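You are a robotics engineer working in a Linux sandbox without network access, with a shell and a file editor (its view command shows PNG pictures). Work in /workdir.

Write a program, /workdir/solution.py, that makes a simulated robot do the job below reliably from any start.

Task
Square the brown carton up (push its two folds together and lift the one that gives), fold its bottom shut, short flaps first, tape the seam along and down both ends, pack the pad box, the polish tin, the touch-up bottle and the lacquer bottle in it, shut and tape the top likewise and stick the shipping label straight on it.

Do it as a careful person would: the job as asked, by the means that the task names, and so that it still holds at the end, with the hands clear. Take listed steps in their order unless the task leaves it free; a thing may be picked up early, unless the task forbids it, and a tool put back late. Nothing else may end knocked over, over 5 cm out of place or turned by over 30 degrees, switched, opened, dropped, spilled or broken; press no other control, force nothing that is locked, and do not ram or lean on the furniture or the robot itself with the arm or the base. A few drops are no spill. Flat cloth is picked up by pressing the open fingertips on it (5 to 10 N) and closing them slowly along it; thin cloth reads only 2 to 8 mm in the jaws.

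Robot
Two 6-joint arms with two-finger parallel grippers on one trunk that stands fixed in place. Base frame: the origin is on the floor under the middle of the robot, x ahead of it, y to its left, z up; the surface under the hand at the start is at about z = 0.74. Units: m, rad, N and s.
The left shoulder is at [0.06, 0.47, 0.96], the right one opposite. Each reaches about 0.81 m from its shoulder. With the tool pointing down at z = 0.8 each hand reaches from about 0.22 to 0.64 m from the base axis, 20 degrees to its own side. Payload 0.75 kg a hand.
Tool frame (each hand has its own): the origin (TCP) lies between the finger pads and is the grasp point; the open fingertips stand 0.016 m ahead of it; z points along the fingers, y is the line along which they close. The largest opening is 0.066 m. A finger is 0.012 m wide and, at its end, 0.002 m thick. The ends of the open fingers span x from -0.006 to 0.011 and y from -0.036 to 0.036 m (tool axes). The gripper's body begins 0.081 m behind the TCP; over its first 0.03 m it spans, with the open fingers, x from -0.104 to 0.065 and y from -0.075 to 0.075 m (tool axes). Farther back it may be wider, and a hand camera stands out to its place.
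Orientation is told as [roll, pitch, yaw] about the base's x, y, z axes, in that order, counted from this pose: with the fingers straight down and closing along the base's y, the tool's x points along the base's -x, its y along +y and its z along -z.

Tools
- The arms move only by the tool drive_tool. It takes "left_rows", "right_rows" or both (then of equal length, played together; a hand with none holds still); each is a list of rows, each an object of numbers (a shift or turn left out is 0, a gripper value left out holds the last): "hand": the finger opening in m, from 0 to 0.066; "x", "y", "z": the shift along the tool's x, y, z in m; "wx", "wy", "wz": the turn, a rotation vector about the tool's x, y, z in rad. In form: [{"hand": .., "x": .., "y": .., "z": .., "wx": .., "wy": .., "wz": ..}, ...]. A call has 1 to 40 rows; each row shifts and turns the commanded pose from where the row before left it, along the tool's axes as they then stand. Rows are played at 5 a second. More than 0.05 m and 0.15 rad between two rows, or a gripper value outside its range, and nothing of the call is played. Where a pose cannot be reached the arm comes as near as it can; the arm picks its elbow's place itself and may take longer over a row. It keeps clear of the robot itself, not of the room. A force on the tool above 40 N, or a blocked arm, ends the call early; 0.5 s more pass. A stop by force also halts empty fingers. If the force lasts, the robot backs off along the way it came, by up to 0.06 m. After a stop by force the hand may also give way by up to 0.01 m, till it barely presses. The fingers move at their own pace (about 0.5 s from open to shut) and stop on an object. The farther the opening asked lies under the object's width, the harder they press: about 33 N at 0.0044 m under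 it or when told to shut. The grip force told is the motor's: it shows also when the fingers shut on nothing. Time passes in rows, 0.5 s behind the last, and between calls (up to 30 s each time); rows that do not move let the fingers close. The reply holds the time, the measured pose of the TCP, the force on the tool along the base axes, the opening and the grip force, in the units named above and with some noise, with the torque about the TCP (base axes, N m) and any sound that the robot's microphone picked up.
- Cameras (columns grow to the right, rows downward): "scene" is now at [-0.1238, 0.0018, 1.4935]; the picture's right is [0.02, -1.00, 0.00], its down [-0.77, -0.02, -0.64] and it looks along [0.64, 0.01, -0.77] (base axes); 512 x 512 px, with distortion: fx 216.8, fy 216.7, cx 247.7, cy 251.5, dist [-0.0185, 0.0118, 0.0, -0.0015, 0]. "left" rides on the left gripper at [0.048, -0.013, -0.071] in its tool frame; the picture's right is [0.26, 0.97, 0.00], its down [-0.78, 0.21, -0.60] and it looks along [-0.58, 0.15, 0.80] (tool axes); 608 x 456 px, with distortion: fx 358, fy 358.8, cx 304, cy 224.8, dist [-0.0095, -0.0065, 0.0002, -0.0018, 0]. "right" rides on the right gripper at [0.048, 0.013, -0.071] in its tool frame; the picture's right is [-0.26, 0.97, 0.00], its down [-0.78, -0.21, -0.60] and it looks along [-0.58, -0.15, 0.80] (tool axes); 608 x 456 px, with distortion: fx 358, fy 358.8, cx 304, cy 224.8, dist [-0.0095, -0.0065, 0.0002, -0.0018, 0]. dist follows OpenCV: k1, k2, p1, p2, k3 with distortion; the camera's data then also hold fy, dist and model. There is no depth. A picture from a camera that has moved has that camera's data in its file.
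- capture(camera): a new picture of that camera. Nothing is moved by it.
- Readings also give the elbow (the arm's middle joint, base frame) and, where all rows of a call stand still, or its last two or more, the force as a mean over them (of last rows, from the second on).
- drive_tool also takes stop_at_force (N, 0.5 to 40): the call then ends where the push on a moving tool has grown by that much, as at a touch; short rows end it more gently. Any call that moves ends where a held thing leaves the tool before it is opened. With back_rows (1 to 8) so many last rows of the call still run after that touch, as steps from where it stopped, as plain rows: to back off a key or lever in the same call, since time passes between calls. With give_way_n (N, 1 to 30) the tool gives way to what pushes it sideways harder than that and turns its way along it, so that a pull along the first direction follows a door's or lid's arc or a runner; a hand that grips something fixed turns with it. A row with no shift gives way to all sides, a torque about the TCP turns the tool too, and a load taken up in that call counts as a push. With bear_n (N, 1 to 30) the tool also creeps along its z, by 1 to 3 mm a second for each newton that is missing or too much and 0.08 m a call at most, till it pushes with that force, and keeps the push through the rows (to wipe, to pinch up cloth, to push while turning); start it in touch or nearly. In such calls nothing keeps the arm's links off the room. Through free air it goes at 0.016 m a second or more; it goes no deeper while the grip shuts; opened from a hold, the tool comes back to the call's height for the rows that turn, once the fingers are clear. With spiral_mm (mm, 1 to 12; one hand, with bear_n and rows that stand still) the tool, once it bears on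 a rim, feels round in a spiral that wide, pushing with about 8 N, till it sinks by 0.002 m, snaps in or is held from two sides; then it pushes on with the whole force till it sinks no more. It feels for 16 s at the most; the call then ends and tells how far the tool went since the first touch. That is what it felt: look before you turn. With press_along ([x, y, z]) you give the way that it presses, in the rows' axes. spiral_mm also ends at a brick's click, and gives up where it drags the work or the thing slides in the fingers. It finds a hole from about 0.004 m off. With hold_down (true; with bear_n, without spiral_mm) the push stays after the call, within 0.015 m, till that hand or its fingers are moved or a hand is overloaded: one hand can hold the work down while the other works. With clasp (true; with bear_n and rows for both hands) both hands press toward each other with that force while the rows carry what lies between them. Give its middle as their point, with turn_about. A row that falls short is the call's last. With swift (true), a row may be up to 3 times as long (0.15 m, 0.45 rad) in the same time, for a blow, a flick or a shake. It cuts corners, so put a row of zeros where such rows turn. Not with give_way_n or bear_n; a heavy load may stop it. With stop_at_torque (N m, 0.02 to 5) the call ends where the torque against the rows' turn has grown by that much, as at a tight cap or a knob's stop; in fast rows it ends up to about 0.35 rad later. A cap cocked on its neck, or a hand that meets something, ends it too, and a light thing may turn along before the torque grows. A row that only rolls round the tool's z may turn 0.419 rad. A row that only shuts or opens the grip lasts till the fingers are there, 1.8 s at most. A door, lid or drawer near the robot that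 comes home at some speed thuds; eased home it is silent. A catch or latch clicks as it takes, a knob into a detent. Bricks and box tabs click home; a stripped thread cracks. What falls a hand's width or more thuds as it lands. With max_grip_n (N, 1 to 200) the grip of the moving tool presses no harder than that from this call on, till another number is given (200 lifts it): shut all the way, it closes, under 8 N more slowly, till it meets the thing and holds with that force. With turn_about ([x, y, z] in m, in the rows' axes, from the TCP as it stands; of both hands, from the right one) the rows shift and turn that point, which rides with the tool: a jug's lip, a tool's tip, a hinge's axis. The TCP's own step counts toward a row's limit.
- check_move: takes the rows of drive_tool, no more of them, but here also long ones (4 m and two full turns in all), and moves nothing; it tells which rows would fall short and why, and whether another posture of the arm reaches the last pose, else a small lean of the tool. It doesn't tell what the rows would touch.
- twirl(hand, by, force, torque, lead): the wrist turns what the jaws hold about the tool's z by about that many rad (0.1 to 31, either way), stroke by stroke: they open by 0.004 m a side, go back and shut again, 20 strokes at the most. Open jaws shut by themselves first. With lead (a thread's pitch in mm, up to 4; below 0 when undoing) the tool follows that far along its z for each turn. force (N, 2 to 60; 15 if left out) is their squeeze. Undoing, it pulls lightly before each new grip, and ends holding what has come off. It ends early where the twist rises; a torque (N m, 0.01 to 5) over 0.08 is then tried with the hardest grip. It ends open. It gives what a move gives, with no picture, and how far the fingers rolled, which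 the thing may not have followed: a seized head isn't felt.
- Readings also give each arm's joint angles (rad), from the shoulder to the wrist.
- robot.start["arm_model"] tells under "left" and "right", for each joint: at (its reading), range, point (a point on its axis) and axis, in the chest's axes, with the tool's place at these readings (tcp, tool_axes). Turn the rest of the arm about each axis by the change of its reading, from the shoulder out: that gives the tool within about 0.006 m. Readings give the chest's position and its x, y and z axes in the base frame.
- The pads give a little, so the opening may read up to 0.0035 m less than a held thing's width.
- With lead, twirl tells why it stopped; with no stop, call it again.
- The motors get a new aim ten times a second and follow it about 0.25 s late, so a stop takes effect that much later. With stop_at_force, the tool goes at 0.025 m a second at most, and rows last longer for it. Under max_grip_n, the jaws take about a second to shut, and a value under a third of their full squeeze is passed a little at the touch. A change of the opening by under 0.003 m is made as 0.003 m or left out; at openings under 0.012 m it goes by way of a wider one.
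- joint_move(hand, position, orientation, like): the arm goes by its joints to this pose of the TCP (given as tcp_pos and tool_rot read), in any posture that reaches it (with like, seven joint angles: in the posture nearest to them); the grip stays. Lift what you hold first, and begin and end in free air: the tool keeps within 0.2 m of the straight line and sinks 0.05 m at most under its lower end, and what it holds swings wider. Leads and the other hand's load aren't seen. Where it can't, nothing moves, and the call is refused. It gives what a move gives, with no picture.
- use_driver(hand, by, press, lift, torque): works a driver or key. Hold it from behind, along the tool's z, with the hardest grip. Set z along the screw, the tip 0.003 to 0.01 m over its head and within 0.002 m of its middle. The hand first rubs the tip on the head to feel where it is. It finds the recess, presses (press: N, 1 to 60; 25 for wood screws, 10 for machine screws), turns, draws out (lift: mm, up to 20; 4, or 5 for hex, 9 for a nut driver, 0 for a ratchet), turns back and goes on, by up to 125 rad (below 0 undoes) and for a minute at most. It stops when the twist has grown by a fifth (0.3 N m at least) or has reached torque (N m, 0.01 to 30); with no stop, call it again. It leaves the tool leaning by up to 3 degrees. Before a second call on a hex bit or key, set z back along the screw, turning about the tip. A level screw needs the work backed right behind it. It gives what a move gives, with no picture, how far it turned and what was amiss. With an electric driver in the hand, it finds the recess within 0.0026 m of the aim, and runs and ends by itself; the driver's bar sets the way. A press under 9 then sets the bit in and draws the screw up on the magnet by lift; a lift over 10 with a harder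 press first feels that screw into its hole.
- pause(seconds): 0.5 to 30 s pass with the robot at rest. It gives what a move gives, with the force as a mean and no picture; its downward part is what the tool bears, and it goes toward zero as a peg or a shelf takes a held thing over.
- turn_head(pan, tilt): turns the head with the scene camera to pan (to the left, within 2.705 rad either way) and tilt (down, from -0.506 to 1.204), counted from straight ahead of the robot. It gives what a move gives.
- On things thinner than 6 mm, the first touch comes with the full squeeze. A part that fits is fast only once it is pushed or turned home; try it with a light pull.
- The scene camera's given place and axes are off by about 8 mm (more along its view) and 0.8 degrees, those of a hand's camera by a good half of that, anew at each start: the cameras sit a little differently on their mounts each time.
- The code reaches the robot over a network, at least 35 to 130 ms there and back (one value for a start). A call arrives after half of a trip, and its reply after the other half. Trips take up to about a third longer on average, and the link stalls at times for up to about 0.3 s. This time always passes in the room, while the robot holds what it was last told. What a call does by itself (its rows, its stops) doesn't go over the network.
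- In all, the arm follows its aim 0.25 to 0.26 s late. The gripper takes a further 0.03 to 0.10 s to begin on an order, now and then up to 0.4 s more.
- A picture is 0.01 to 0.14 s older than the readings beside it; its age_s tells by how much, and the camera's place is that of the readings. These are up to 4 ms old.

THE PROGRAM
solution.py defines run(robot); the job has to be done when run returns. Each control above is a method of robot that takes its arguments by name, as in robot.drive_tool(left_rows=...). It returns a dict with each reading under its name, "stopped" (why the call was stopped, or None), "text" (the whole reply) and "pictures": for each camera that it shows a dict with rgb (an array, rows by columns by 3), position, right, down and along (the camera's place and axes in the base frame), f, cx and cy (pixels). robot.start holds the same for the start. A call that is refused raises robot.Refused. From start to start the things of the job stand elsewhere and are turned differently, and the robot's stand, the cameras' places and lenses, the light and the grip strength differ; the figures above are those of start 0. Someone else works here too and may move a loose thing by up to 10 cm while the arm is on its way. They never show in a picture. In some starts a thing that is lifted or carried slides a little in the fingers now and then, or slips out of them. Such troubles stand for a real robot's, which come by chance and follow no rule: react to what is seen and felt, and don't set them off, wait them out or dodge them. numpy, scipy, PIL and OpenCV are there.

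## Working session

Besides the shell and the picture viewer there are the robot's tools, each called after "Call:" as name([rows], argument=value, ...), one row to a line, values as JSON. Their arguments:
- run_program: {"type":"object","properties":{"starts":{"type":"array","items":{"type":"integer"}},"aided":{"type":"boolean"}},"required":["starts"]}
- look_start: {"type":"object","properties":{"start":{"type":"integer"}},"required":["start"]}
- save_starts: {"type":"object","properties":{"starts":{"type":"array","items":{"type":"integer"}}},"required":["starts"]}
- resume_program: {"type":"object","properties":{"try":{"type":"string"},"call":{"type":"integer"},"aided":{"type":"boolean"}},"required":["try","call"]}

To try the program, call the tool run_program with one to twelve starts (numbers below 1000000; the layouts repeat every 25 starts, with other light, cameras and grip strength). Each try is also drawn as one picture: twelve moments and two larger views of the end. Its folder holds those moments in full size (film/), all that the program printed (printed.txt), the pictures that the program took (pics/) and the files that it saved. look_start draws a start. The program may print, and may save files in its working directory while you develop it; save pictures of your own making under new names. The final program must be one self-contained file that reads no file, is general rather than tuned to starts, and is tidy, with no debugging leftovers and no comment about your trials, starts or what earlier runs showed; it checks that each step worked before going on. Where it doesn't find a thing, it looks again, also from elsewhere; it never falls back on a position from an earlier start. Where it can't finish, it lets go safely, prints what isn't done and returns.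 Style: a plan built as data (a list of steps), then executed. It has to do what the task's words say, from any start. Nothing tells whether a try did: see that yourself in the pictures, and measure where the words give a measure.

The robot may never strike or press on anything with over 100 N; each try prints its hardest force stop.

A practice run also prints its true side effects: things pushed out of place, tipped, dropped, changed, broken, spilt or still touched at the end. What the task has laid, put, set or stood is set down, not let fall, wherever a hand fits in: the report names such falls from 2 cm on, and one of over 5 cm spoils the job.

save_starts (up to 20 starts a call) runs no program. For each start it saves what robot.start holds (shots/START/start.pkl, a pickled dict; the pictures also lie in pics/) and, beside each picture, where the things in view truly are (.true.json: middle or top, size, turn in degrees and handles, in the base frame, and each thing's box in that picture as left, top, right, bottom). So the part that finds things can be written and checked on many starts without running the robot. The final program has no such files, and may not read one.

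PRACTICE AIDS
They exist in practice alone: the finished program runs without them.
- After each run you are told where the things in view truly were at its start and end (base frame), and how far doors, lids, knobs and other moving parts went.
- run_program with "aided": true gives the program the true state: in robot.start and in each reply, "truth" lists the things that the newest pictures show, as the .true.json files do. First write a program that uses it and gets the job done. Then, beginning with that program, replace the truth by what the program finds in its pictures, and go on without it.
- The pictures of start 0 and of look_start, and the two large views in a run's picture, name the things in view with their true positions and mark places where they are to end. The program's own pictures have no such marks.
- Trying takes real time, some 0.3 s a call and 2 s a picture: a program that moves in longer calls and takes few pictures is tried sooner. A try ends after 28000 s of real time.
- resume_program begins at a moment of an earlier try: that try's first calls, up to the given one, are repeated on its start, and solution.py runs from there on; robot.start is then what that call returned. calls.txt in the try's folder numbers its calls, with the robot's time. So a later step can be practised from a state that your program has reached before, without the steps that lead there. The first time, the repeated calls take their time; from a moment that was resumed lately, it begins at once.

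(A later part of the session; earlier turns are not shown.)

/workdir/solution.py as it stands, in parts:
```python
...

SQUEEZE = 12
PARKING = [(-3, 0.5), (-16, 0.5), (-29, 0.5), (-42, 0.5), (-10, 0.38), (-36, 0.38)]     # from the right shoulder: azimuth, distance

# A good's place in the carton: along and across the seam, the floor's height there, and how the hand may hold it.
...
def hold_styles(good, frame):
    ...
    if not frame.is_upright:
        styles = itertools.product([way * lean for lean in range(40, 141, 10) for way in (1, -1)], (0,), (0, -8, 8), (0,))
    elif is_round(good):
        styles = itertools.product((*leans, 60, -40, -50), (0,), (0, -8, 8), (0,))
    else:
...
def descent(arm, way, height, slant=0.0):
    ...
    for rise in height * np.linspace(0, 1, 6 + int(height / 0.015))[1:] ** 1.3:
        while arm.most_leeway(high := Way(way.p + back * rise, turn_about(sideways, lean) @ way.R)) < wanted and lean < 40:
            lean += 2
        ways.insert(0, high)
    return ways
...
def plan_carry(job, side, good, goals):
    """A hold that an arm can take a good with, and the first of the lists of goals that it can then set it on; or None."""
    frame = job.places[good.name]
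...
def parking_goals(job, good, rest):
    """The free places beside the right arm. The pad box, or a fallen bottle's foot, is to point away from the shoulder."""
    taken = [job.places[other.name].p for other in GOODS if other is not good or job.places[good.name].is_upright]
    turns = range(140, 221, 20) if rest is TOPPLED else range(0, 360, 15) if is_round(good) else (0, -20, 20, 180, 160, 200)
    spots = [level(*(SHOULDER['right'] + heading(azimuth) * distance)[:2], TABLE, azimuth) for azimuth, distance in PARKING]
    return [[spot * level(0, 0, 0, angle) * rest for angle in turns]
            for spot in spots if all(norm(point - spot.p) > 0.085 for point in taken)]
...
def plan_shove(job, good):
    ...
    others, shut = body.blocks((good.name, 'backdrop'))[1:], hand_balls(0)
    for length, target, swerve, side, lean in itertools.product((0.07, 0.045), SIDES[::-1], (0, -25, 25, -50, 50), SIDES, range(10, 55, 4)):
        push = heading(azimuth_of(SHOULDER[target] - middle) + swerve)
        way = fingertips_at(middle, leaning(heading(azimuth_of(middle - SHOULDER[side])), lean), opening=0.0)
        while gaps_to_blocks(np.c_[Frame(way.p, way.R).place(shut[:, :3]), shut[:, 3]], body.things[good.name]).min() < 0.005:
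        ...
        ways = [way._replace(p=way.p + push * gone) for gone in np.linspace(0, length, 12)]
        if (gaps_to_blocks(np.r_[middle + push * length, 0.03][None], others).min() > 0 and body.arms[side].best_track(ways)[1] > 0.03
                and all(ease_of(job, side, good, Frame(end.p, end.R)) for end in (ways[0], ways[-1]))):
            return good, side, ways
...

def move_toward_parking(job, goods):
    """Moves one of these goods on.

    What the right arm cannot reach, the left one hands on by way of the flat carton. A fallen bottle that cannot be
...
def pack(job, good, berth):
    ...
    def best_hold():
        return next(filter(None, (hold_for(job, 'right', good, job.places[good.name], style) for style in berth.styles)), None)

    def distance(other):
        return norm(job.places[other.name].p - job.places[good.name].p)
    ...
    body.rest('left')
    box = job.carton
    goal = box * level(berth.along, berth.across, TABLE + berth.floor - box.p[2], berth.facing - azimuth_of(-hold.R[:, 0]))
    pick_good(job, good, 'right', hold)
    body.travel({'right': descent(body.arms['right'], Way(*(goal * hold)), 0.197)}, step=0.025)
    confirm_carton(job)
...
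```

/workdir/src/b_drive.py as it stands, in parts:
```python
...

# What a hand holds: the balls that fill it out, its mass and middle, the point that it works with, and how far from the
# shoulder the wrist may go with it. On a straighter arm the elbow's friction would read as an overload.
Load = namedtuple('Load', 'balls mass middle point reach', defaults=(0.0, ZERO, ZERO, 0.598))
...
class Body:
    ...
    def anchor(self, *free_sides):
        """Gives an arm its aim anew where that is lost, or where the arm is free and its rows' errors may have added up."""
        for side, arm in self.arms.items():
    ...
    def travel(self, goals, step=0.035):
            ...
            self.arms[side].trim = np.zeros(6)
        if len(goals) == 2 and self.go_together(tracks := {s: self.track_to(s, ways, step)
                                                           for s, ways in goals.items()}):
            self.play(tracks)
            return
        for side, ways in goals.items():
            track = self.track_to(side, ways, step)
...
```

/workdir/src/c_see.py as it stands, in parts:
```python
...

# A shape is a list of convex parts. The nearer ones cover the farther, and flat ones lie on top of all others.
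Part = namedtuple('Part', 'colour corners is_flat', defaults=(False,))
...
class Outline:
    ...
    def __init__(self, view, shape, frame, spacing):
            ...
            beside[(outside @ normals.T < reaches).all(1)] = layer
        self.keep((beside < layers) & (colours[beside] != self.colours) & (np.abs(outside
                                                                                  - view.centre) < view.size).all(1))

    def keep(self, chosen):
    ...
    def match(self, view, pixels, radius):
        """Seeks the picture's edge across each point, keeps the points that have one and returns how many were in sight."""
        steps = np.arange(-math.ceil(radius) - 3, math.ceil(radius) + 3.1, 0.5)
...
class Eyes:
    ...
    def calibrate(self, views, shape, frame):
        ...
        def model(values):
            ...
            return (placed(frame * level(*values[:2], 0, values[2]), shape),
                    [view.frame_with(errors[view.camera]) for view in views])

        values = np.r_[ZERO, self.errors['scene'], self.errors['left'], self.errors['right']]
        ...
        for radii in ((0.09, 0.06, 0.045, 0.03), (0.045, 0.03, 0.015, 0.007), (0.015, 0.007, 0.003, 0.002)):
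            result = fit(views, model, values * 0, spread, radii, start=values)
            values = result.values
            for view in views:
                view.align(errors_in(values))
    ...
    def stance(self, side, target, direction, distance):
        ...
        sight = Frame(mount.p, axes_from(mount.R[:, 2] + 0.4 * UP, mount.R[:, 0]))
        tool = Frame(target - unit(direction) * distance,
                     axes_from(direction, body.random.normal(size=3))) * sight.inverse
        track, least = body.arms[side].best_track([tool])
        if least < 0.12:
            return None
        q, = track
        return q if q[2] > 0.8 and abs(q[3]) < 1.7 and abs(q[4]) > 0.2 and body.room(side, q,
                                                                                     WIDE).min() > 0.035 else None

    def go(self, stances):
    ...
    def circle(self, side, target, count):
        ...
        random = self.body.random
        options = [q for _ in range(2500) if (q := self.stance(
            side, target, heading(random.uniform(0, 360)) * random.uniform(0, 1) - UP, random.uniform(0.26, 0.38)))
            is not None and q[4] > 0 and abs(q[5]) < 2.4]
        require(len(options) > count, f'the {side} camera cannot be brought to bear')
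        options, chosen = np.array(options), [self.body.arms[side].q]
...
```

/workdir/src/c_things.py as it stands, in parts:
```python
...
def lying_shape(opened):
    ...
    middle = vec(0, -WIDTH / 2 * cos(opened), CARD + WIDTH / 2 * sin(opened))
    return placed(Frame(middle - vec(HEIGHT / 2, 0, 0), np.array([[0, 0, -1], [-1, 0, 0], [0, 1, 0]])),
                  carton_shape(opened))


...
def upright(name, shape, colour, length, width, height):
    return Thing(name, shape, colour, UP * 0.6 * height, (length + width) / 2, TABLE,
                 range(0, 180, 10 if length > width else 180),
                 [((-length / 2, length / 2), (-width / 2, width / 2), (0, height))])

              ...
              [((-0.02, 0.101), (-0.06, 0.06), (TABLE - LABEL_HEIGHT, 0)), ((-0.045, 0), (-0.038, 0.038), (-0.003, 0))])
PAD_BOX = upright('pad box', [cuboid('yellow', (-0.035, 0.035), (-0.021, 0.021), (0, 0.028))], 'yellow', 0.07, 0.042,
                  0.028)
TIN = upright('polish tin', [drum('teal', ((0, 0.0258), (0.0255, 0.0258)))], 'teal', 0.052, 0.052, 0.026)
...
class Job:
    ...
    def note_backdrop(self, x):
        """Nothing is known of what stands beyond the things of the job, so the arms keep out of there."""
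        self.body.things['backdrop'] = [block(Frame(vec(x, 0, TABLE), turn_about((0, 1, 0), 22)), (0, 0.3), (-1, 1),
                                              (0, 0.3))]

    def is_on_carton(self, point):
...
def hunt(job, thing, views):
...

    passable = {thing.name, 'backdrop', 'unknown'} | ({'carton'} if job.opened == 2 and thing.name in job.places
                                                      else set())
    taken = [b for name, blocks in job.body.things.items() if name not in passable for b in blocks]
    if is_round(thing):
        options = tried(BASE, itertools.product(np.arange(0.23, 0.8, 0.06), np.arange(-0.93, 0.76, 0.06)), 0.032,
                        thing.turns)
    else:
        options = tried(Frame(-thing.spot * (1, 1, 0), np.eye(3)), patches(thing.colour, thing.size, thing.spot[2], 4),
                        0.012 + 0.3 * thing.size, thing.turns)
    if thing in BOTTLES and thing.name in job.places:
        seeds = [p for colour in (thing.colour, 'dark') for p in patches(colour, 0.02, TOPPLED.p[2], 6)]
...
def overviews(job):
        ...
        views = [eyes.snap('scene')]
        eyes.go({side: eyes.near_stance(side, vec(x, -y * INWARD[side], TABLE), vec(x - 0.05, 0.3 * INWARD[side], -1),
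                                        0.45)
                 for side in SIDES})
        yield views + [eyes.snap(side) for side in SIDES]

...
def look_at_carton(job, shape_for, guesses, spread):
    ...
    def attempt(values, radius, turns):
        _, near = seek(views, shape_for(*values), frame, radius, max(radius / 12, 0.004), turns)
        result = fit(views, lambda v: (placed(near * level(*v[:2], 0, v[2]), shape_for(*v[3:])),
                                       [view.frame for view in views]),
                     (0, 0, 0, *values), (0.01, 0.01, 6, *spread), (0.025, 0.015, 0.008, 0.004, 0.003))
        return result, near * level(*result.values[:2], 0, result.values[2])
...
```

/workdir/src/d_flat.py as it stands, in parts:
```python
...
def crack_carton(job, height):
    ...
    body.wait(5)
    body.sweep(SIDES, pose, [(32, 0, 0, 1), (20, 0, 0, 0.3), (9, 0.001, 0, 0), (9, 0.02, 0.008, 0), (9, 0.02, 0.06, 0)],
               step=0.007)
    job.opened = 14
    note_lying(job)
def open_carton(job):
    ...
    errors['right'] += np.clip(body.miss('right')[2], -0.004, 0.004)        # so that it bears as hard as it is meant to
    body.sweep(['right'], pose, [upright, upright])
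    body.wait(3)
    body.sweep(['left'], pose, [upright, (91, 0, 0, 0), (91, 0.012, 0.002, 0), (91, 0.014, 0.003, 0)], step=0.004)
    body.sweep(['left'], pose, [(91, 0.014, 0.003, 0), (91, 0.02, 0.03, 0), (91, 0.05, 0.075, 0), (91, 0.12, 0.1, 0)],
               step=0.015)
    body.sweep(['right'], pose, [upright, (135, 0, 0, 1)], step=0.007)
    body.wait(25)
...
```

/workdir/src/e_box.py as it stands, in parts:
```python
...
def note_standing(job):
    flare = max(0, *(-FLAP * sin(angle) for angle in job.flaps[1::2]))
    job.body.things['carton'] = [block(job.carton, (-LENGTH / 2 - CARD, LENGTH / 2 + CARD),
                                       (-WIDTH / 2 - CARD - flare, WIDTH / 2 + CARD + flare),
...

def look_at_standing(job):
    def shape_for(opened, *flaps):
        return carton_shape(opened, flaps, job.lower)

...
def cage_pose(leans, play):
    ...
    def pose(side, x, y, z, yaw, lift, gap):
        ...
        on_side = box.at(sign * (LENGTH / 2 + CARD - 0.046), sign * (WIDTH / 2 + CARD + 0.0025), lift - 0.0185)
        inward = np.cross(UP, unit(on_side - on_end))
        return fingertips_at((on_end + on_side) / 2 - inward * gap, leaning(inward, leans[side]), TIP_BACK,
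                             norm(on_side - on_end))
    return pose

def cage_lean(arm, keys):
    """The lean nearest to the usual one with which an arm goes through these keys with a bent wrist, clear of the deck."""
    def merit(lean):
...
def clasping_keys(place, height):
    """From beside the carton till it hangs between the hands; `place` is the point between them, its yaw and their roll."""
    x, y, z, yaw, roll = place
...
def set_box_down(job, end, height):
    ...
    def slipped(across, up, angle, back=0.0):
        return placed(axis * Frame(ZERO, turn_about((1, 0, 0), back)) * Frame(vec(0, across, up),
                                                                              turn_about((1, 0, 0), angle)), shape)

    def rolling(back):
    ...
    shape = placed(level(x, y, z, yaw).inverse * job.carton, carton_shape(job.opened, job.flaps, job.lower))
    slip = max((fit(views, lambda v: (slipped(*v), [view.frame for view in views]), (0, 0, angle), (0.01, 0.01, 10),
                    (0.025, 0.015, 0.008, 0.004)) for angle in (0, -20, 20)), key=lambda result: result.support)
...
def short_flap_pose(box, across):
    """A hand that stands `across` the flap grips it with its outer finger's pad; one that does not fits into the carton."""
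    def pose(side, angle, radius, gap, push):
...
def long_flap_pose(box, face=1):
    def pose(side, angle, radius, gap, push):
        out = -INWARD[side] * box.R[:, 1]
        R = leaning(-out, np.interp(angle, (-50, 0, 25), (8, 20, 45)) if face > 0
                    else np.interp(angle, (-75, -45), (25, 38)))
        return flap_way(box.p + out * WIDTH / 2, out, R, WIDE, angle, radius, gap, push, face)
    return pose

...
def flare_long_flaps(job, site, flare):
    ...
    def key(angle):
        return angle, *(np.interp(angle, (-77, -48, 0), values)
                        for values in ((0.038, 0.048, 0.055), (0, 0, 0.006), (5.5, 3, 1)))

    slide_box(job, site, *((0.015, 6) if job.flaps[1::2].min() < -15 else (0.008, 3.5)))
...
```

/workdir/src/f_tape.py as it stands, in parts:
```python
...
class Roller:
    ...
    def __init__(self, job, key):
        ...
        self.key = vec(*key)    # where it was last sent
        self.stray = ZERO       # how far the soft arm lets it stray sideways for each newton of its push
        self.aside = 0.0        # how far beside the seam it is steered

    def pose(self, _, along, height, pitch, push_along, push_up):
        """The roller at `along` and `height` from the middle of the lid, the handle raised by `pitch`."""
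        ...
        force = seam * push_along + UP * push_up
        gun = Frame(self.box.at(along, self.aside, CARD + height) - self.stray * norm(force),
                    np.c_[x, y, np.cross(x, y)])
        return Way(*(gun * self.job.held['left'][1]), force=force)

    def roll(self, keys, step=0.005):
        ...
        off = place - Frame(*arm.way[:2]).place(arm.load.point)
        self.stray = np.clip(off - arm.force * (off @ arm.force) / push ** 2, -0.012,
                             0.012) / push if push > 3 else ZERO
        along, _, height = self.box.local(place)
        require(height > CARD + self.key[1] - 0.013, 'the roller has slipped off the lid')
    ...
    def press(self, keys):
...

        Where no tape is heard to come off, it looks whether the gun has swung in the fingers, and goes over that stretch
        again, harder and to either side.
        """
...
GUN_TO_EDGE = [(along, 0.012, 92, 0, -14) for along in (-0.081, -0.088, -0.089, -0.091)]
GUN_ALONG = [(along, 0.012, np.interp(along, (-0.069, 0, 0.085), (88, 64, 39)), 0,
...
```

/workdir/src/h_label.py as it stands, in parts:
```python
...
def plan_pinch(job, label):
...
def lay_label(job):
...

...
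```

```bash
cd /workdir && export OMP_NUM_THREADS=1 OPENBLAS_NUM_THREADS=1 && cat > /tmp/e.py <<'E'
exec(open('dev/ed.py').read())
B,C,T,D,E_,F,G,H=['src/'+n+'.py' for n in('b_drive','c_see','c_things','d_flat','e_box','f_tape','g_goods','h_label')]
sub(B,"Gives an arm its aim anew where that is lost, or where the arm is free and its rows' errors may have added up.","Gives an arm its aim anew where that is lost, or where it is free and its rows' errors may have added up.")
sub(B,"""        if len(goals) == 2 and self.go_together(tracks := {s: self.track_to(s, ways, step)
                                                           for s, ways in goals.items()}):
            self.play(tracks)
            return
""","""        if len(goals) == 2:
            tracks = {side: self.track_to(side, ways, step) for side, ways in goals.items()}
            if self.go_together(tracks):
                self.play(tracks)
                return
""")
sub(B,"""# What a hand holds: the balls that fill it out, its mass and middle, the point that it works with, and how far from the
# shoulder the wrist may go with it. On a straighter arm the elbow's friction would read as an overload.""",
"""# What a hand holds: the balls that fill it out, its mass and middle, the point that it works with, and how far from
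# the shoulder the wrist may go with it. On a straighter arm the elbow's friction would read as an overload.""")
sub(C,"""        self.keep((beside < layers) & (colours[beside] != self.colours) & (np.abs(outside
                                                                                  - view.centre) < view.size).all(1))
""","""        near_picture = (np.abs(outside - view.centre) < view.size).all(1)
        self.keep((beside < layers) & (colours[beside] != self.colours) & near_picture)
""")
sub(C,"Seeks the picture's edge across each point, keeps the points that have one and returns how many were in sight.","Seeks an edge across each point, keeps the points that have one and returns how many were in sight.")
sub(C,"""        tool = Frame(target - unit(direction) * distance,
                     axes_from(direction, body.random.normal(size=3))) * sight.inverse
        track, least = body.arms[side].best_track([tool])
""","""        eye = Frame(target - unit(direction) * distance, axes_from(direction, body.random.normal(size=3)))
        track, least = body.arms[side].best_track([eye * sight.inverse])
""")
sub(C,"""        return q if q[2] > 0.8 and abs(q[3]) < 1.7 and abs(q[4]) > 0.2 and body.room(side, q,
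                                                                                     WIDE).min() > 0.035 else None
""","""        is_easy = q[2] > 0.8 and abs(q[3]) < 1.7 and abs(q[4]) > 0.2
        return q if is_easy and body.room(side, q, WIDE).min() > 0.035 else None
""")
sub(C,"""        options = [q for _ in range(2500) if (q := self.stance(
            side, target, heading(random.uniform(0, 360)) * random.uniform(0, 1) - UP, random.uniform(0.26, 0.38)))
            is not None and q[4] > 0 and abs(q[5]) < 2.4]
""","""        directions = (heading(random.uniform(0, 360)) * random.uniform(0, 1) - UP for _ in range(2500))
        stances = (self.stance(side, target, direction, random.uniform(0.26, 0.38)) for direction in directions)
        options = [q for q in stances if q is not None and q[4] > 0 and abs(q[5]) < 2.4]
""")
sub(T,"""    return placed(Frame(middle - vec(HEIGHT / 2, 0, 0), np.array([[0, 0, -1], [-1, 0, 0], [0, 1, 0]])),
                  carton_shape(opened))
""","""    axes = np.array([[0, 0, -1], [-1, 0, 0], [0, 1, 0]])
    return placed(Frame(middle - vec(HEIGHT / 2, 0, 0), axes), carton_shape(opened))
""")
sub(T,"""    return Thing(name, shape, colour, UP * 0.6 * height, (length + width) / 2, TABLE,
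                 range(0, 180, 10 if length > width else 180),
""","""    turns = range(0, 180, 10 if length > width else 180)
    return Thing(name, shape, colour, UP * 0.6 * height, (length + width) / 2, TABLE, turns,
""")
sub(T,"""'yellow', 0.07, 0.042,
                  0.028)""","""'yellow',
                  0.07, 0.042, 0.028)""")
sub(T,"""        self.body.things['backdrop'] = [block(Frame(vec(x, 0, TABLE), turn_about((0, 1, 0), 22)), (0, 0.3), (-1, 1),
                                              (0, 0.3))]
""","""        foot = Frame(vec(x, 0, TABLE), turn_about((0, 1, 0), 22))
        self.body.things['backdrop'] = [block(foot, (0, 0.3), (-1, 1), (0, 0.3))]
""")
sub(T,"""    passable = {thing.name, 'backdrop', 'unknown'} | ({'carton'} if job.opened == 2 and thing.name in job.places
                                                      else set())
""","""    passable = {thing.name, 'backdrop', 'unknown'}
    if job.opened == 2 and thing.name in job.places:
        passable.add('carton')
""")
sub(T,"""        options = tried(BASE, itertools.product(np.arange(0.23, 0.8, 0.06), np.arange(-0.93, 0.76, 0.06)), 0.032,
                        thing.turns)
    else:
        options = tried(Frame(-thing.spot * (1, 1, 0), np.eye(3)), patches(thing.colour, thing.size, thing.spot[2], 4),
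                        0.012 + 0.3 * thing.size, thing.turns)
""","""        seeds = itertools.product(np.arange(0.23, 0.8, 0.06), np.arange(-0.93, 0.76, 0.06))
        options = tried(BASE, seeds, 0.032, thing.turns)
    else:
        seeds = patches(thing.colour, thing.size, thing.spot[2], 4)
        options = tried(Frame(-thing.spot * (1, 1, 0), np.eye(3)), seeds, 0.012 + 0.3 * thing.size, thing.turns)
""")
sub(T,"""        eyes.go({side: eyes.near_stance(side, vec(x, -y * INWARD[side], TABLE), vec(x - 0.05, 0.3 * INWARD[side], -1),
                                        0.45)
                 for side in SIDES})
""","""        eyes.go({side: eyes.near_stance(side, vec(x, -y * sign, TABLE), vec(x - 0.05, 0.3 * sign, -1), 0.45)
                 for side, sign in INWARD.items()})
""")
sub(T,"""        result = fit(views, lambda v: (placed(near * level(*v[:2], 0, v[2]), shape_for(*v[3:])),
                                       [view.frame for view in views]),
""","""        result = fit(views, lambda v: (placed(near * level(*v[:2], 0, v[2]), shape_for(*v[3:])), frames_of(views)),
""")
sub(T,"""    result = fit(views,
                 lambda v: (placed(job.carton * level(*v[:2], 0, v[2]), job.shape), [view.frame for view in views]),
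""","""    result = fit(views, lambda v: (placed(job.carton * level(*v[:2], 0, v[2]), job.shape), frames_of(views)),
""")
sub(H,"""[view.frame
                                                                                            for view in views]""","frames_of(views)")
for f in (T,E_): sub(f,"[view.frame for view in views]","frames_of(views)",0)
sub(C,"""# A shape is a list of convex parts.""","""def frames_of(views):
    return [view.frame for view in views]


# A shape is a list of convex parts.""")
sub(D,"""    body.sweep(SIDES, pose, [(32, 0, 0, 1), (20, 0, 0, 0.3), (9, 0.001, 0, 0), (9, 0.02, 0.008, 0), (9, 0.02, 0.06, 0)],
               step=0.007)
""","""    away = [(32, 0, 0, 1), (20, 0, 0, 0.3), (9, 0.001, 0, 0), (9, 0.02, 0.008, 0), (9, 0.02, 0.06, 0)]
    body.sweep(SIDES, pose, away, step=0.007)
""")
sub(D,"""    body.sweep(['left'], pose, [(91, 0.014, 0.003, 0), (91, 0.02, 0.03, 0), (91, 0.05, 0.075, 0), (91, 0.12, 0.1, 0)],
               step=0.015)
""","""    aside = [(91, 0.014, 0.003, 0), (91, 0.02, 0.03, 0), (91, 0.05, 0.075, 0), (91, 0.12, 0.1, 0)]
    body.sweep(['left'], pose, aside, step=0.015)
""")
sub(D,"""    body.sweep(['right'], pose,
               [(135, 0, 0, 1), (105, 0, 0, 0.6), (92, 0, 0.002, 0), (85, 0.008, 0.02, 0), (85, 0.03, 0.06, 0)],
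               step=0.007)
""","""    away = [(135, 0, 0, 1), (105, 0, 0, 0.6), (92, 0, 0.002, 0), (85, 0.008, 0.02, 0), (85, 0.03, 0.06, 0)]
    body.sweep(['right'], pose, away, step=0.007)
""")
between(E_,"    job.body.things['carton'] = [block(job.carton, (-LENGTH / 2 - CARD","\n\ndef look_at_standing","""    top = max(CARD, *(FLAP * cos(angle) for angle in job.flaps))
    x, y = LENGTH / 2 + CARD, WIDTH / 2 + CARD + flare
    job.body.things['carton'] = [block(job.carton, (-x, x), (-y, y), (TABLE - job.carton.p[2], top))]
""")
sub(E_,"""        inward = np.cross(UP, unit(on_side - on_end))
        return fingertips_at((on_end + on_side) / 2 - inward * gap, leaning(inward, leans[side]), TIP_BACK,
                             norm(on_side - on_end))
""","""        inward, opening = np.cross(UP, unit(on_side - on_end)), norm(on_side - on_end)
        return fingertips_at((on_end + on_side) / 2 - inward * gap, leaning(inward, leans[side]), TIP_BACK, opening)
""")
sub(E_,"The lean nearest to the usual one with which an arm goes through these keys with a bent wrist, clear of the deck.","The lean with which an arm goes best through these keys: with a bent wrist, and clear of the deck.")
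sub(E_,"From beside the carton till it hangs between the hands; `place` is the point between them, its yaw and their roll.","From beside the carton till it hangs between the hands; `place` is their middle, its yaw and their roll.")
sub(E_,"""        return placed(axis * Frame(ZERO, turn_about((1, 0, 0), back)) * Frame(vec(0, across, up),
                                                                              turn_about((1, 0, 0), angle)), shape)
""","""        hands = axis * Frame(ZERO, turn_about((1, 0, 0), back))
        return placed(hands * Frame(vec(0, across, up), turn_about((1, 0, 0), angle)), shape)
""")
sub(E_,"A hand that stands `across` the flap grips it with its outer finger's pad; one that does not fits into the carton.","A hand `across` the flap grips it with its outer finger's pad; one along the flap fits into the carton.")
sub(E_,"""        R = leaning(-out, np.interp(angle, (-50, 0, 25), (8, 20, 45)) if face > 0
                    else np.interp(angle, (-75, -45), (25, 38)))
        return flap_way(box.p + out * WIDTH / 2, out, R, WIDE, angle, radius, gap, push, face)
""","""        lean = np.interp(angle, (-50, 0, 25), (8, 20, 45)) if face > 0 else np.interp(angle, (-75, -45), (25, 38))
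        return flap_way(box.p + out * WIDTH / 2, out, leaning(-out, lean), WIDE, angle, radius, gap, push, face)
""")
sub(E_,"""        return angle, *(np.interp(angle, (-77, -48, 0), values)
                        for values in ((0.038, 0.048, 0.055), (0, 0, 0.006), (5.5, 3, 1)))
""","""        radii, gaps, pushes = (0.038, 0.048, 0.055), (0, 0, 0.006), (5.5, 3, 1)
        return angle, *(np.interp(angle, (-77, -48, 0), values) for values in (radii, gaps, pushes))
""")
sub(F,"""        gun = Frame(self.box.at(along, self.aside, CARD + height) - self.stray * norm(force),
                    np.c_[x, y, np.cross(x, y)])
        return Way(*(gun * self.job.held['left'][1]), force=force)
""","""        place = self.box.at(along, self.aside, CARD + height) - self.stray * norm(force)
        return Way(*(Frame(place, np.c_[x, y, np.cross(x, y)]) * self.job.held['left'][1]), force=force)
""")
sub(F,"""        self.stray = np.clip(off - arm.force * (off @ arm.force) / push ** 2, -0.012,
                             0.012) / push if push > 3 else ZERO
""","""        self.stray = ZERO
        if push > 3:
            self.stray = np.clip(off - arm.force * (off @ arm.force) / push ** 2, -0.012, 0.012) / push
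""")
sub(F,"""and goes over that stretch
        again,""","""and goes over that
        stretch again,""")
sub(F,"""GUN_ALONG = [(along, 0.012, np.interp(along, (-0.069, 0, 0.085), (88, 64, 39)), 0,
              np.interp(along, (-0.04, 0.085), (-14, -9)))
             for along""","""GUN_ALONG = [(along, 0.012, np.interp(along, (-0.069, 0, 0.085), (88, 64, 39)),
              0, np.interp(along, (-0.04, 0.085), (-14, -9))) for along""")
sub(G,"""
PARKING = [(-3, 0.5), (-16, 0.5), (-29, 0.5), (-42, 0.5), (-10, 0.38), (-36, 0.38)]     # from the right shoulder: azimuth, distance""","""

# The places where goods wait to be packed, by their azimuth and distance from the right shoulder.
PARKING = [(-3, 0.5), (-16, 0.5), (-29, 0.5), (-42, 0.5), (-10, 0.38), (-36, 0.38)]""")
sub(G,"SQUEEZE = 12\n","SQUEEZE = 12        # the force that they are gripped with\n")
sub(G,"""        styles = itertools.product([way * lean for lean in range(40, 141, 10) for way in (1, -1)], (0,), (0, -8, 8),
                                   (0,))
""","""        leans = [way * lean for lean in range(40, 141, 10) for way in (1, -1)]
        styles = itertools.product(leans, (0,), (0, -8, 8), (0,))
""")
sub(G,"""        while arm.most_leeway(high := Way(way.p + back * rise,
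                                          turn_about(sideways, lean) @ way.R)) < wanted and lean < 40:
""","""        point = way.p + back * rise
        while arm.most_leeway(high := Way(point, turn_about(sideways, lean) @ way.R)) < wanted and lean < 40:
""")
sub(G,"A hold that an arm can take a good with, and the first of the lists of goals that it can then set it on; or None.","A hold that an arm can take a good with, and a frame from the first list of goals that suits it; or None.")
sub(G,"The free places beside the right arm. The pad box, or a fallen bottle's foot, is to point away from the shoulder.","The free places beside the right arm. The pad box, or a fallen bottle's foot, is to point away from it.")
sub(G,"""    turns = range(140, 221, 20) if rest is TOPPLED else range(0, 360, 15) if is_round(good) else (0, -20, 20, 180, 160,
                                                                                                  200)
""","""    if rest is TOPPLED:
        turns = range(140, 221, 20)
    else:
        turns = range(0, 360, 15) if is_round(good) else (0, -20, 20, 180, 160, 200)
""")
sub(G,"""    for length, target, swerve, side, lean in itertools.product((0.07, 0.045), SIDES[::-1], (0, -25, 25, -50, 50),
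                                                                SIDES, range(10, 55, 4)):
""","""    options = itertools.product((0.07, 0.045), SIDES[::-1], (0, -25, 25, -50, 50), SIDES, range(10, 55, 4))
    for length, target, swerve, side, lean in options:
""")
sub(G,"""            and body.arms[side].best_track(ways)[1] > 0.03
""","""                and body.arms[side].best_track(ways)[1] > 0.03
""")
sub(G,"""            move_toward_parking(job,
                                sorted(waiting, key=lambda good: norm(job.places[good.name].p - SHOULDER['right'])))
""","""            waiting.sort(key=lambda good: norm(job.places[good.name].p - SHOULDER['right']))
            move_toward_parking(job, waiting)
""")
sub(G,"""        return next(filter(None, (hold_for(job, 'right', good, job.places[good.name], style)
                                  for style in berth.styles)), None)
""","""        holds = (hold_for(job, 'right', good, job.places[good.name], style) for style in berth.styles)
        return next(filter(None, holds), None)
""")
sub(G,"""            move_toward_parking(job,
                                sorted((g for g in GOODS if g.name in body.things and distance(g) < 0.1), key=distance))
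""","""            crowd = [other for other in GOODS if other.name in body.things and distance(other) < 0.1]
            move_toward_parking(job, sorted(crowd, key=distance))
""")
sub(G,"""    box = job.carton
    goal = box * level(berth.along, berth.across, TABLE + berth.floor - box.p[2],
                       berth.facing - azimuth_of(-hold.R[:, 0]))
""","""    box, yaw = job.carton, berth.facing - azimuth_of(-hold.R[:, 0])
    goal = box * level(berth.along, berth.across, TABLE + berth.floor - box.p[2], yaw)
""")
sub(H,"""    for pitch, skew in sorted(itertools.product((25, 32, 39, 46), (0, -12, 12, -24, 24)),
                              key=lambda o: o[0] + abs(o[1])):
""","""    options = itertools.product((25, 32, 39, 46), (0, -12, 12, -24, 24))
    for pitch, skew in sorted(options, key=lambda option: option[0] + abs(option[1])):
""")
sub(H,"Lays the label on the lid, far end first; the right hand holds that down while the left lets go, then smooths it.","Lays the label on, far end first; the right hand holds that down while the left lets go, then smooths it.")
sub(H,"""    lay = [near[-1], (0.018, 0.048, pitch, 0), (0.009, 0.035, pitch, 0), (0.004, 0.02, pitch, 0),
           (0.001, 0.008, pitch, 0)]
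""","""    lay = [near[-1], (0.018, 0.048, pitch, 0), (0.009, 0.035, pitch, 0),
           (0.004, 0.02, pitch, 0), (0.001, 0.008, pitch, 0)]
""")
sub(H,"""        presses += [(before, 0, 0), (before, 0.012, 0), (along, 0.012, 0), (along, 0, 0), (along, 0, 10),
                    (along, 0, 10)]
""","""        presses += [(before, 0, 0), (before, 0.012, 0), (along, 0.012, 0), (along, 0, 0)] + [(along, 0, 10)] * 2
""")
E
python /tmp/e.py && cat src/*.py | awk 'length>120' ; cat > dev/lint.py <<'E'
# unused names and undefined names in the final program
import ast,glob,builtins,re,symtable
src=''.join(open(f).read() for f in sorted(glob.glob('/workdir/src/*.py'))); t=ast.parse(src)
loads={n.id for n in ast.walk(t) if isinstance(n,ast.Name) and isinstance(n.ctx,ast.Load)}|{n.attr for n in ast.walk(t) if isinstance(n,ast.Attribute) and isinstance(n.ctx,ast.Load)}
top=symtable.symtable(src,'s','exec'); G={s.get_name() for s in top.get_symbols() if s.is_assigned() or s.is_imported() or s.is_namespace()}
print('unused',sorted(G-loads-{'run'}),[n.name for n in ast.walk(t) if isinstance(n,ast.FunctionDef) and n.name not in loads and n.name[0]!='_'],{n.attr for n in ast.walk(t) if isinstance(n,ast.Attribute) and isinstance(n.ctx,ast.Store)}-loads)
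def walk(tb):
    for s in tb.get_symbols():
        if s.is_global() and s.is_referenced() and s.get_name() not in G and not hasattr(builtins,s.get_name()): print('undefined',tb.get_name(),s.get_name())
    for c in tb.get_children(): walk(c)
walk(top)
for f in ast.walk(t):
    if isinstance(f,ast.FunctionDef):
        L={n.id for n in ast.walk(f) if isinstance(n,ast.Name) and isinstance(n.ctx,ast.Load)}
        for n in {n.id for n in ast.walk(f) if isinstance(n,ast.Name) and isinstance(n.ctx,ast.Store)}|{a.arg for a in f.args.args}:
            if n not in L and n not in('_','self'): print('unused local',f.name,n)
names=[n.name for n in t.body if isinstance(n,(ast.FunctionDef,ast.ClassDef))]; print('twice',{n for n in names if names.count(n)>1})
L=src.split('\n'); print('long',[i+1 for i,l in enumerate(L) if len(l)>120],'trailing',[i+1 for i,l in enumerate(L) if l!=l.rstrip()],'lines',len(L))
E
python dev/lint.py; python dev/sim.py 2>&1 | cut -c1-220
```

```text
unused [] [] set()
twice set()
long [] trailing [] lines 2569
 0 t=1402 cpu=19 tou:r9 pol:r9 pad:r19 lac:r39 pinch25/0  | 
 1 t=1411 cpu=17 pol:r9 tou:r9 lac:r9 pad:r54 pinch25/0  | 
 2 t=1403 cpu=18 pol:r9 lac:r9 pad:r19 tou:r29 pinch25/0  | 
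 3 t=1509 cpu=18 pol:r29 tou:l19 tou:r19 pad:l12 pad:r29 lac:l39 lac:r19 pinch25/0  | 2set_goods_/l/label=2
 4 t=1438 cpu=16 pol:r9 lac:r9 tou:r19 pad:l48 pad:r19 pinch25/0  | 
 5 t=1435 cpu=18 lac:r9 pol:r9 pad:r39 tou:l9 tou:r9 pinch25/0  | 
 6 t=1398 cpu=17 pol:r9 tou:r9 lac:r9 pad:r30 pinch25/0  | 
 7 t=1434 cpu=17 pol:r9 tou:r9 pad:r18 lac:l29 lac:r9 pinch25/0  | 
 8 t=1428 cpu=16 pad:r39 tou:r9 pol:r29 lac:l48 lac:r9 pinch25/0  | 
 9 t=1399 cpu=16 pad:r0 lac:r9 pol:r9 tou:r19 pinch25/0  | 9turn_box_o/l/tape g=2
10 t=1439 cpu=17 pad:r7 tou:r9 lac:r9 pol:l19 pol:r9 pinch25/0  | 2set_goods_/l/label=3
11 t=1406 cpu=17 tou:r9 lac:r9 pol:r19 pad:r30 pinch25/0  | 9turn_box_o/l/tape g=2
12 t=1384 cpu=16 pol:r9 lac:r9 tou:r9 pad:r19 pinch25/0  | 
13 t=1460 cpu=16 pad:r0 pol:r9 lac:r19 tou:l9 tou:r19 pinch25/0  | 
14 t=1397 cpu=17 lac:r9 pad:r0 tou:r9 pol:r9 pinch25/0  | 9turn_box_o/l/tape g=2
15 t=1413 cpu=17 lac:r9 pol:r19 pad:r29 tou:r39 pinch25/0  | 
16 t=1437 cpu=17 pad:r0 tou:r29 lac:r39 pol:l39 pol:r19 pinch25/0  | 2set_goods_/l/label=3
17 t=1471 cpu=17 pol:r9 tou:r9 pad:l30 pad:r0 lac:l9 lac:r9 pinch25/0  | 
18 t=1387 cpu=16 pad:r0 tou:r9 lac:r9 pol:r9 pinch32/-12  | 
19 t=1436 cpu=15 pol:r9 pad:r19 lac:r19 tou:l9 tou:r9 pinch25/0  | 
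20 t=1416 cpu=16 pol:r9 lac:r9 pad:r9 tou:r29 pinch25/0  | 
21 t=1415 cpu=17 pad:r0 pol:r9 tou:r9 lac:r54 pinch25/0  | 
22 t=1405 cpu=15 tou:r9 pad:r0 lac:r19 pol:r29 pinch25/0  | 9turn_box_o/l/tape g=2
23 t=1438 cpu=16 tou:r9 pad:r0 lac:r9 pol:l9 pol:r9 pinch25/0  | 
24 t=1427 cpu=16 pad:r0 tou:r9 lac:r9 pol:l19 pol:r9 pinch25/0  | 
```

```bash
cd /workdir && echo "TRIES = 5" > dev/exp.py && ./mk.sh && rm -rf src_089pre && cp -r src src_089
```

```text
built
```

Call:
run_program(starts=[56,61,55,58,62,63,64,65,68,69,71,72], aided=true)

```text
start 56: the program ran to its end; ended at 1710 s after 875 calls; force stops 0; side effects: none; picture: runs/089_start56/film.png
truly, at the start (base frame, m): brown carton middle [0.295, 0.073, 0.742], turned -77.0 degrees; pad box middle [0.577, -0.075, 0.754], turned -78.0 degrees; brown carton inside top [0.252, 0.062, 0.813], turned -77.0 degrees; polish tin middle [0.518, -0.169, 0.753], turned 170.0 degrees; touch-up bottle middle [0.585, -0.263, 0.777], turned -125.0 degrees; lacquer bottle middle [0.496, -0.049, 0.777], turned -3.0 degrees; shipping label middle [0.537, 0.104, 0.815], turned -78.0 degrees; brown carton back wall middle [0.328, -0.063, 0.751], turned to 178.0 degrees (shut 90.0, open 0.0); brown carton back bottom flap middle [0.244, -0.083, 0.751], turned to 0.0 degrees (shut 90.0, open 0.0); brown carton back top flap middle [0.412, -0.043, 0.751], turned to 0.0 degrees (shut 90.0, open 0.0); brown carton left wall middle [0.288, 0.102, 0.748], turned to 2.0 degrees (shut 90.0, open 0.0); brown carton left top flap middle [0.369, 0.121, 0.748], turned to 0.0 degrees (shut 90.0, open 0.0); brown carton front top flap middle [0.379, 0.093, 0.742], turned to 0.0 degrees (shut 90.0, open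 0.0); brown carton left bottom flap middle [0.208, 0.083, 0.748], turned to 0.0 degrees (shut 90.0, open 0.0); brown carton front bottom flap middle [0.211, 0.053, 0.742], turned to 0.0 degrees (shut 90.0, open 0.0); label feeder middle [0.574, 0.111, 0.777], turned -78.0 degrees
truly, at the end (base frame, m): brown carton middle [0.435, -0.142, 0.792], turned -91.0 degrees; shipping label middle [0.385, -0.146, 0.845], turned 179.0 degrees; brown carton right top flap middle [0.36, -0.21, 0.839], turned to 90.2 degrees (shut 90.0, open 0.0); brown carton right wall middle [0.361, -0.245, 0.792], turned to 87.6 degrees (shut 90.0, open 0.0); brown carton back top flap middle [0.327, -0.146, 0.843], turned to 90.3 degrees (shut 90.0, open 0.0); brown carton front top flap middle [0.399, -0.141, 0.843], turned to 90.3 degrees (shut 90.0, open 0.0); brown carton back wall middle [0.291, -0.145, 0.792], turned to 92.4 degrees (shut 90.0, open 0.0); red tape gun middle [0.525, 0.344, 0.769], turned -5.0 degrees; brown carton left top flap middle [0.365, -0.077, 0.839], turned to 90.1 degrees (shut 90.0, open 0.0); brown carton back bottom flap middle [0.327, -0.146, 0.742], turned to 90.0 degrees (shut 90.0, open 0.0)
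truly, parts that move: brown carton back wall turns from 90 (shut) to 0 (open) degrees: 178 at the start, 45 to 178 on the way, 92.4 at the end; brown carton back bottom flap turns from 90 (shut) to 0 (open) degrees: 0 at the start, -48.5 to 90.4 on the way, 90 at the end; brown carton back top flap turns from 90 (shut) to 0 (open) degrees: 0 at the start, -86 to 90.3 on the way, 90.3 at the end; brown carton left wall turns from 90 (shut) to 0 (open) degrees: 2 at the start, 2 to 135 on the way, 87.6 at the end; brown carton left top flap turns from 90 (shut) to 0 (open) degrees: 0 at the start, 0 to 148.7 on the way, 90.1 at the end; brown carton front top flap turns from 90 (shut) to 0 (open) degrees: 0 at the start, -84.7 to 90.4 on the way, 90.3 at the end; brown carton left bottom flap turns from 90 (shut) to 0 (open) degrees: 0 at the start, 0 to 148.5 on the way, 89.7 at the end; brown carton front bottom flap turns from 90 (shut) to 0 (open) degrees: 0 at the start, -54.2 to 90.3 on the way, 90 at the end
done

start 61: the program ran to its end; ended at 1716 s after 860 calls; force stops 0; side effects: none; picture: runs/089_start61/film.png
truly, at the start (base frame, m): brown carton middle [0.363, 0.045, 0.742], turned -90.0 degrees; pad box middle [0.567, -0.039, 0.754], turned 166.0 degrees; brown carton inside top [0.318, 0.045, 0.813], turned -90.0 degrees; polish tin middle [0.637, -0.178, 0.753], turned 14.0 degrees; touch-up bottle middle [0.448, -0.248, 0.777], turned 166.0 degrees; lacquer bottle middle [0.532, -0.292, 0.777], turned -30.0 degrees; shipping label middle [0.576, 0.14, 0.815], turned -90.0 degrees; brown carton back wall middle [0.363, -0.095, 0.751], turned to 178.0 degrees (shut 90.0, open 0.0); brown carton back bottom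 flap middle [0.277, -0.095, 0.751], turned to 0.0 degrees (shut 90.0, open 0.0); brown carton back top flap middle [0.449, -0.095, 0.751], turned to 0.0 degrees (shut 90.0, open 0.0); brown carton left bottom flap middle [0.281, 0.075, 0.748], turned to 0.0 degrees (shut 90.0, open 0.0); brown carton front bottom flap middle [0.277, 0.045, 0.742], turned to 0.0 degrees (shut 90.0, open 0.0); brown carton left wall middle [0.363, 0.075, 0.748], turned to 2.0 degrees (shut 90.0, open 0.0); brown carton left top flap middle [0.445, 0.075, 0.748], turned to 0.0 degrees (shut 90.0, open 0.0); brown carton front top flap middle [0.449, 0.045, 0.742], turned to 0.0 degrees (shut 90.0, open 0.0); red tape gun middle [0.407, 0.284, 0.769], turned 2.0 degrees
truly, at the end (base frame, m): brown carton middle [0.436, -0.121, 0.792], turned -91.0 degrees; shipping label middle [0.388, -0.124, 0.845], turned -180.0 degrees; brown carton right top flap middle [0.362, -0.189, 0.839], turned to 90.3 degrees (shut 90.0, open 0.0); brown carton right wall middle [0.363, -0.224, 0.792], turned to 87.9 degrees (shut 90.0, open 0.0); red tape gun middle [0.418, 0.279, 0.769], turned 0.0 degrees; brown carton back top flap middle [0.328, -0.124, 0.843], turned to 90.0 degrees (shut 90.0, open 0.0); brown carton front top flap middle [0.401, -0.12, 0.843], turned to 90.3 degrees (shut 90.0, open 0.0); brown carton back wall middle [0.293, -0.124, 0.792], turned to 92.1 degrees (shut 90.0, open 0.0); brown carton left top flap middle [0.366, -0.056, 0.839], turned to 90.0 degrees (shut 90.0, open 0.0)
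truly, parts that move: brown carton back wall turns from 90 (shut) to 0 (open) degrees: 178 at the start, 45 to 178 on the way, 92.1 at the end; brown carton back bottom flap turns from 90 (shut) to 0 (open) degrees: 0 at the start, -49.2 to 90.4 on the way, 90 at the end; brown carton back top flap turns from 90 (shut) to 0 (open) degrees: 0 at the start, -84.6 to 90.4 on the way, 90 at the end; brown carton left bottom flap turns from 90 (shut) to 0 (open) degrees: 0 at the start, 0 to 148.5 on the way, 89.7 at the end; brown carton front bottom flap turns from 90 (shut) to 0 (open) degrees: 0 at the start, -48.7 to 90.3 on the way, 90 at the end; brown carton left wall turns from 90 (shut) to 0 (open) degrees: 2 at the start, 2 to 135 on the way, 87.9 at the end; brown carton left top flap turns from 90 (shut) to 0 (open) degrees: 0 at the start, 0 to 148.4 on the way, 90 at the end; brown carton front top flap turns from 90 (shut) to 0 (open) degrees: 0 at the start, -83.2 to 90.4 on the way, 90.3 at the end
done

start 55: the program ran to its end; ended at 2064 s after 1099 calls; force stops 0; side effects: none; picture: runs/089_start55/film.png
truly, at the start (base frame, m): brown carton middle [0.362, 0.088, 0.742], turned -111.0 degrees; pad box middle [0.567, 0.01, 0.754], turned -117.0 degrees; brown carton inside top [0.32, 0.104, 0.813], turned -111.0 degrees; polish tin middle [0.484, -0.112, 0.753], turned -166.0 degrees; touch-up bottle middle [0.558, 0.118, 0.777], turned 62.0 degrees; lacquer bottle middle [0.498, -0.198, 0.777], turned -92.0 degrees; shipping label middle [0.544, 0.239, 0.815], turned -92.0 degrees; brown carton back wall middle [0.312, -0.042, 0.751], turned to 178.0 degrees (shut 90.0, open 0.0); brown carton back top flap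 middle [0.393, -0.073, 0.751], turned to 0.0 degrees (shut 90.0, open 0.0); brown carton back bottom flap middle [0.231, -0.011, 0.751], turned to 0.0 degrees (shut 90.0, open 0.0); brown carton left bottom flap middle [0.296, 0.146, 0.748], turned to 0.0 degrees (shut 90.0, open 0.0); brown carton front top flap middle [0.443, 0.057, 0.742], turned to 0.0 degrees (shut 90.0, open 0.0); brown carton front bottom flap middle [0.281, 0.119, 0.742], turned to 0.0 degrees (shut 90.0, open 0.0); brown carton left wall middle [0.373, 0.116, 0.748], turned to 2.0 degrees (shut 90.0, open 0.0); brown carton left top flap middle [0.45, 0.087, 0.748], turned to 0.0 degrees (shut 90.0, open 0.0); red tape gun middle [0.407, 0.384, 0.769], turned 2.0 degrees
truly, at the end (base frame, m): brown carton middle [0.432, -0.067, 0.792], turned -91.0 degrees; shipping label middle [0.381, -0.068, 0.845], turned 179.0 degrees; red tape gun middle [0.42, 0.387, 0.769], turned 1.0 degrees; brown carton right top flap middle [0.358, -0.133, 0.839], turned to 90.1 degrees (shut 90.0, open 0.0); brown carton right wall middle [0.358, -0.169, 0.792], turned to 88.6 degrees (shut 90.0, open 0.0); brown carton back top flap middle [0.324, -0.068, 0.843], turned to 90.3 degrees (shut 90.0, open 0.0); brown carton front top flap middle [0.396, -0.066, 0.843], turned to 90.3 degrees (shut 90.0, open 0.0); brown carton back wall middle [0.288, -0.067, 0.792], turned to 91.4 degrees (shut 90.0, open 0.0); label feeder middle [0.582, 0.237, 0.777], turned -92.0 degrees
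truly, parts that move: brown carton back wall turns from 90 (shut) to 0 (open) degrees: 178 at the start, 45 to 178 on the way, 91.4 at the end; brown carton back top flap turns from 90 (shut) to 0 (open) degrees: 0 at the start, -86.5 to 90.4 on the way, 90.3 at the end; brown carton back bottom flap turns from 90 (shut) to 0 (open) degrees: 0 at the start, -49.6 to 90.4 on the way, 90 at the end; brown carton left bottom flap turns from 90 (shut) to 0 (open) degrees: 0 at the start, 0 to 149 on the way, 89.7 at the end; brown carton front top flap turns from 90 (shut) to 0 (open) degrees: 0 at the start, -82.1 to 90.4 on the way, 90.3 at the end; brown carton front bottom flap turns from 90 (shut) to 0 (open) degrees: 0 at the start, -47.7 to 90.3 on the way, 90 at the end; brown carton left wall turns from 90 (shut) to 0 (open) degrees: 2 at the start, 2 to 135 on the way, 88.6 at the end; brown carton left top flap turns from 90 (shut) to 0 (open) degrees: 0 at the start, 0 to 148.4 on the way, 90 at the end
Trying to tape the top: the roller has slipped off the lid.
Trying to tape the top: the roller has slipped off the lid.
done

start 58: the program ran to its end; ended at 1861 s after 953 calls; force stops 0; side effects: none; picture: runs/089_start58/film.png
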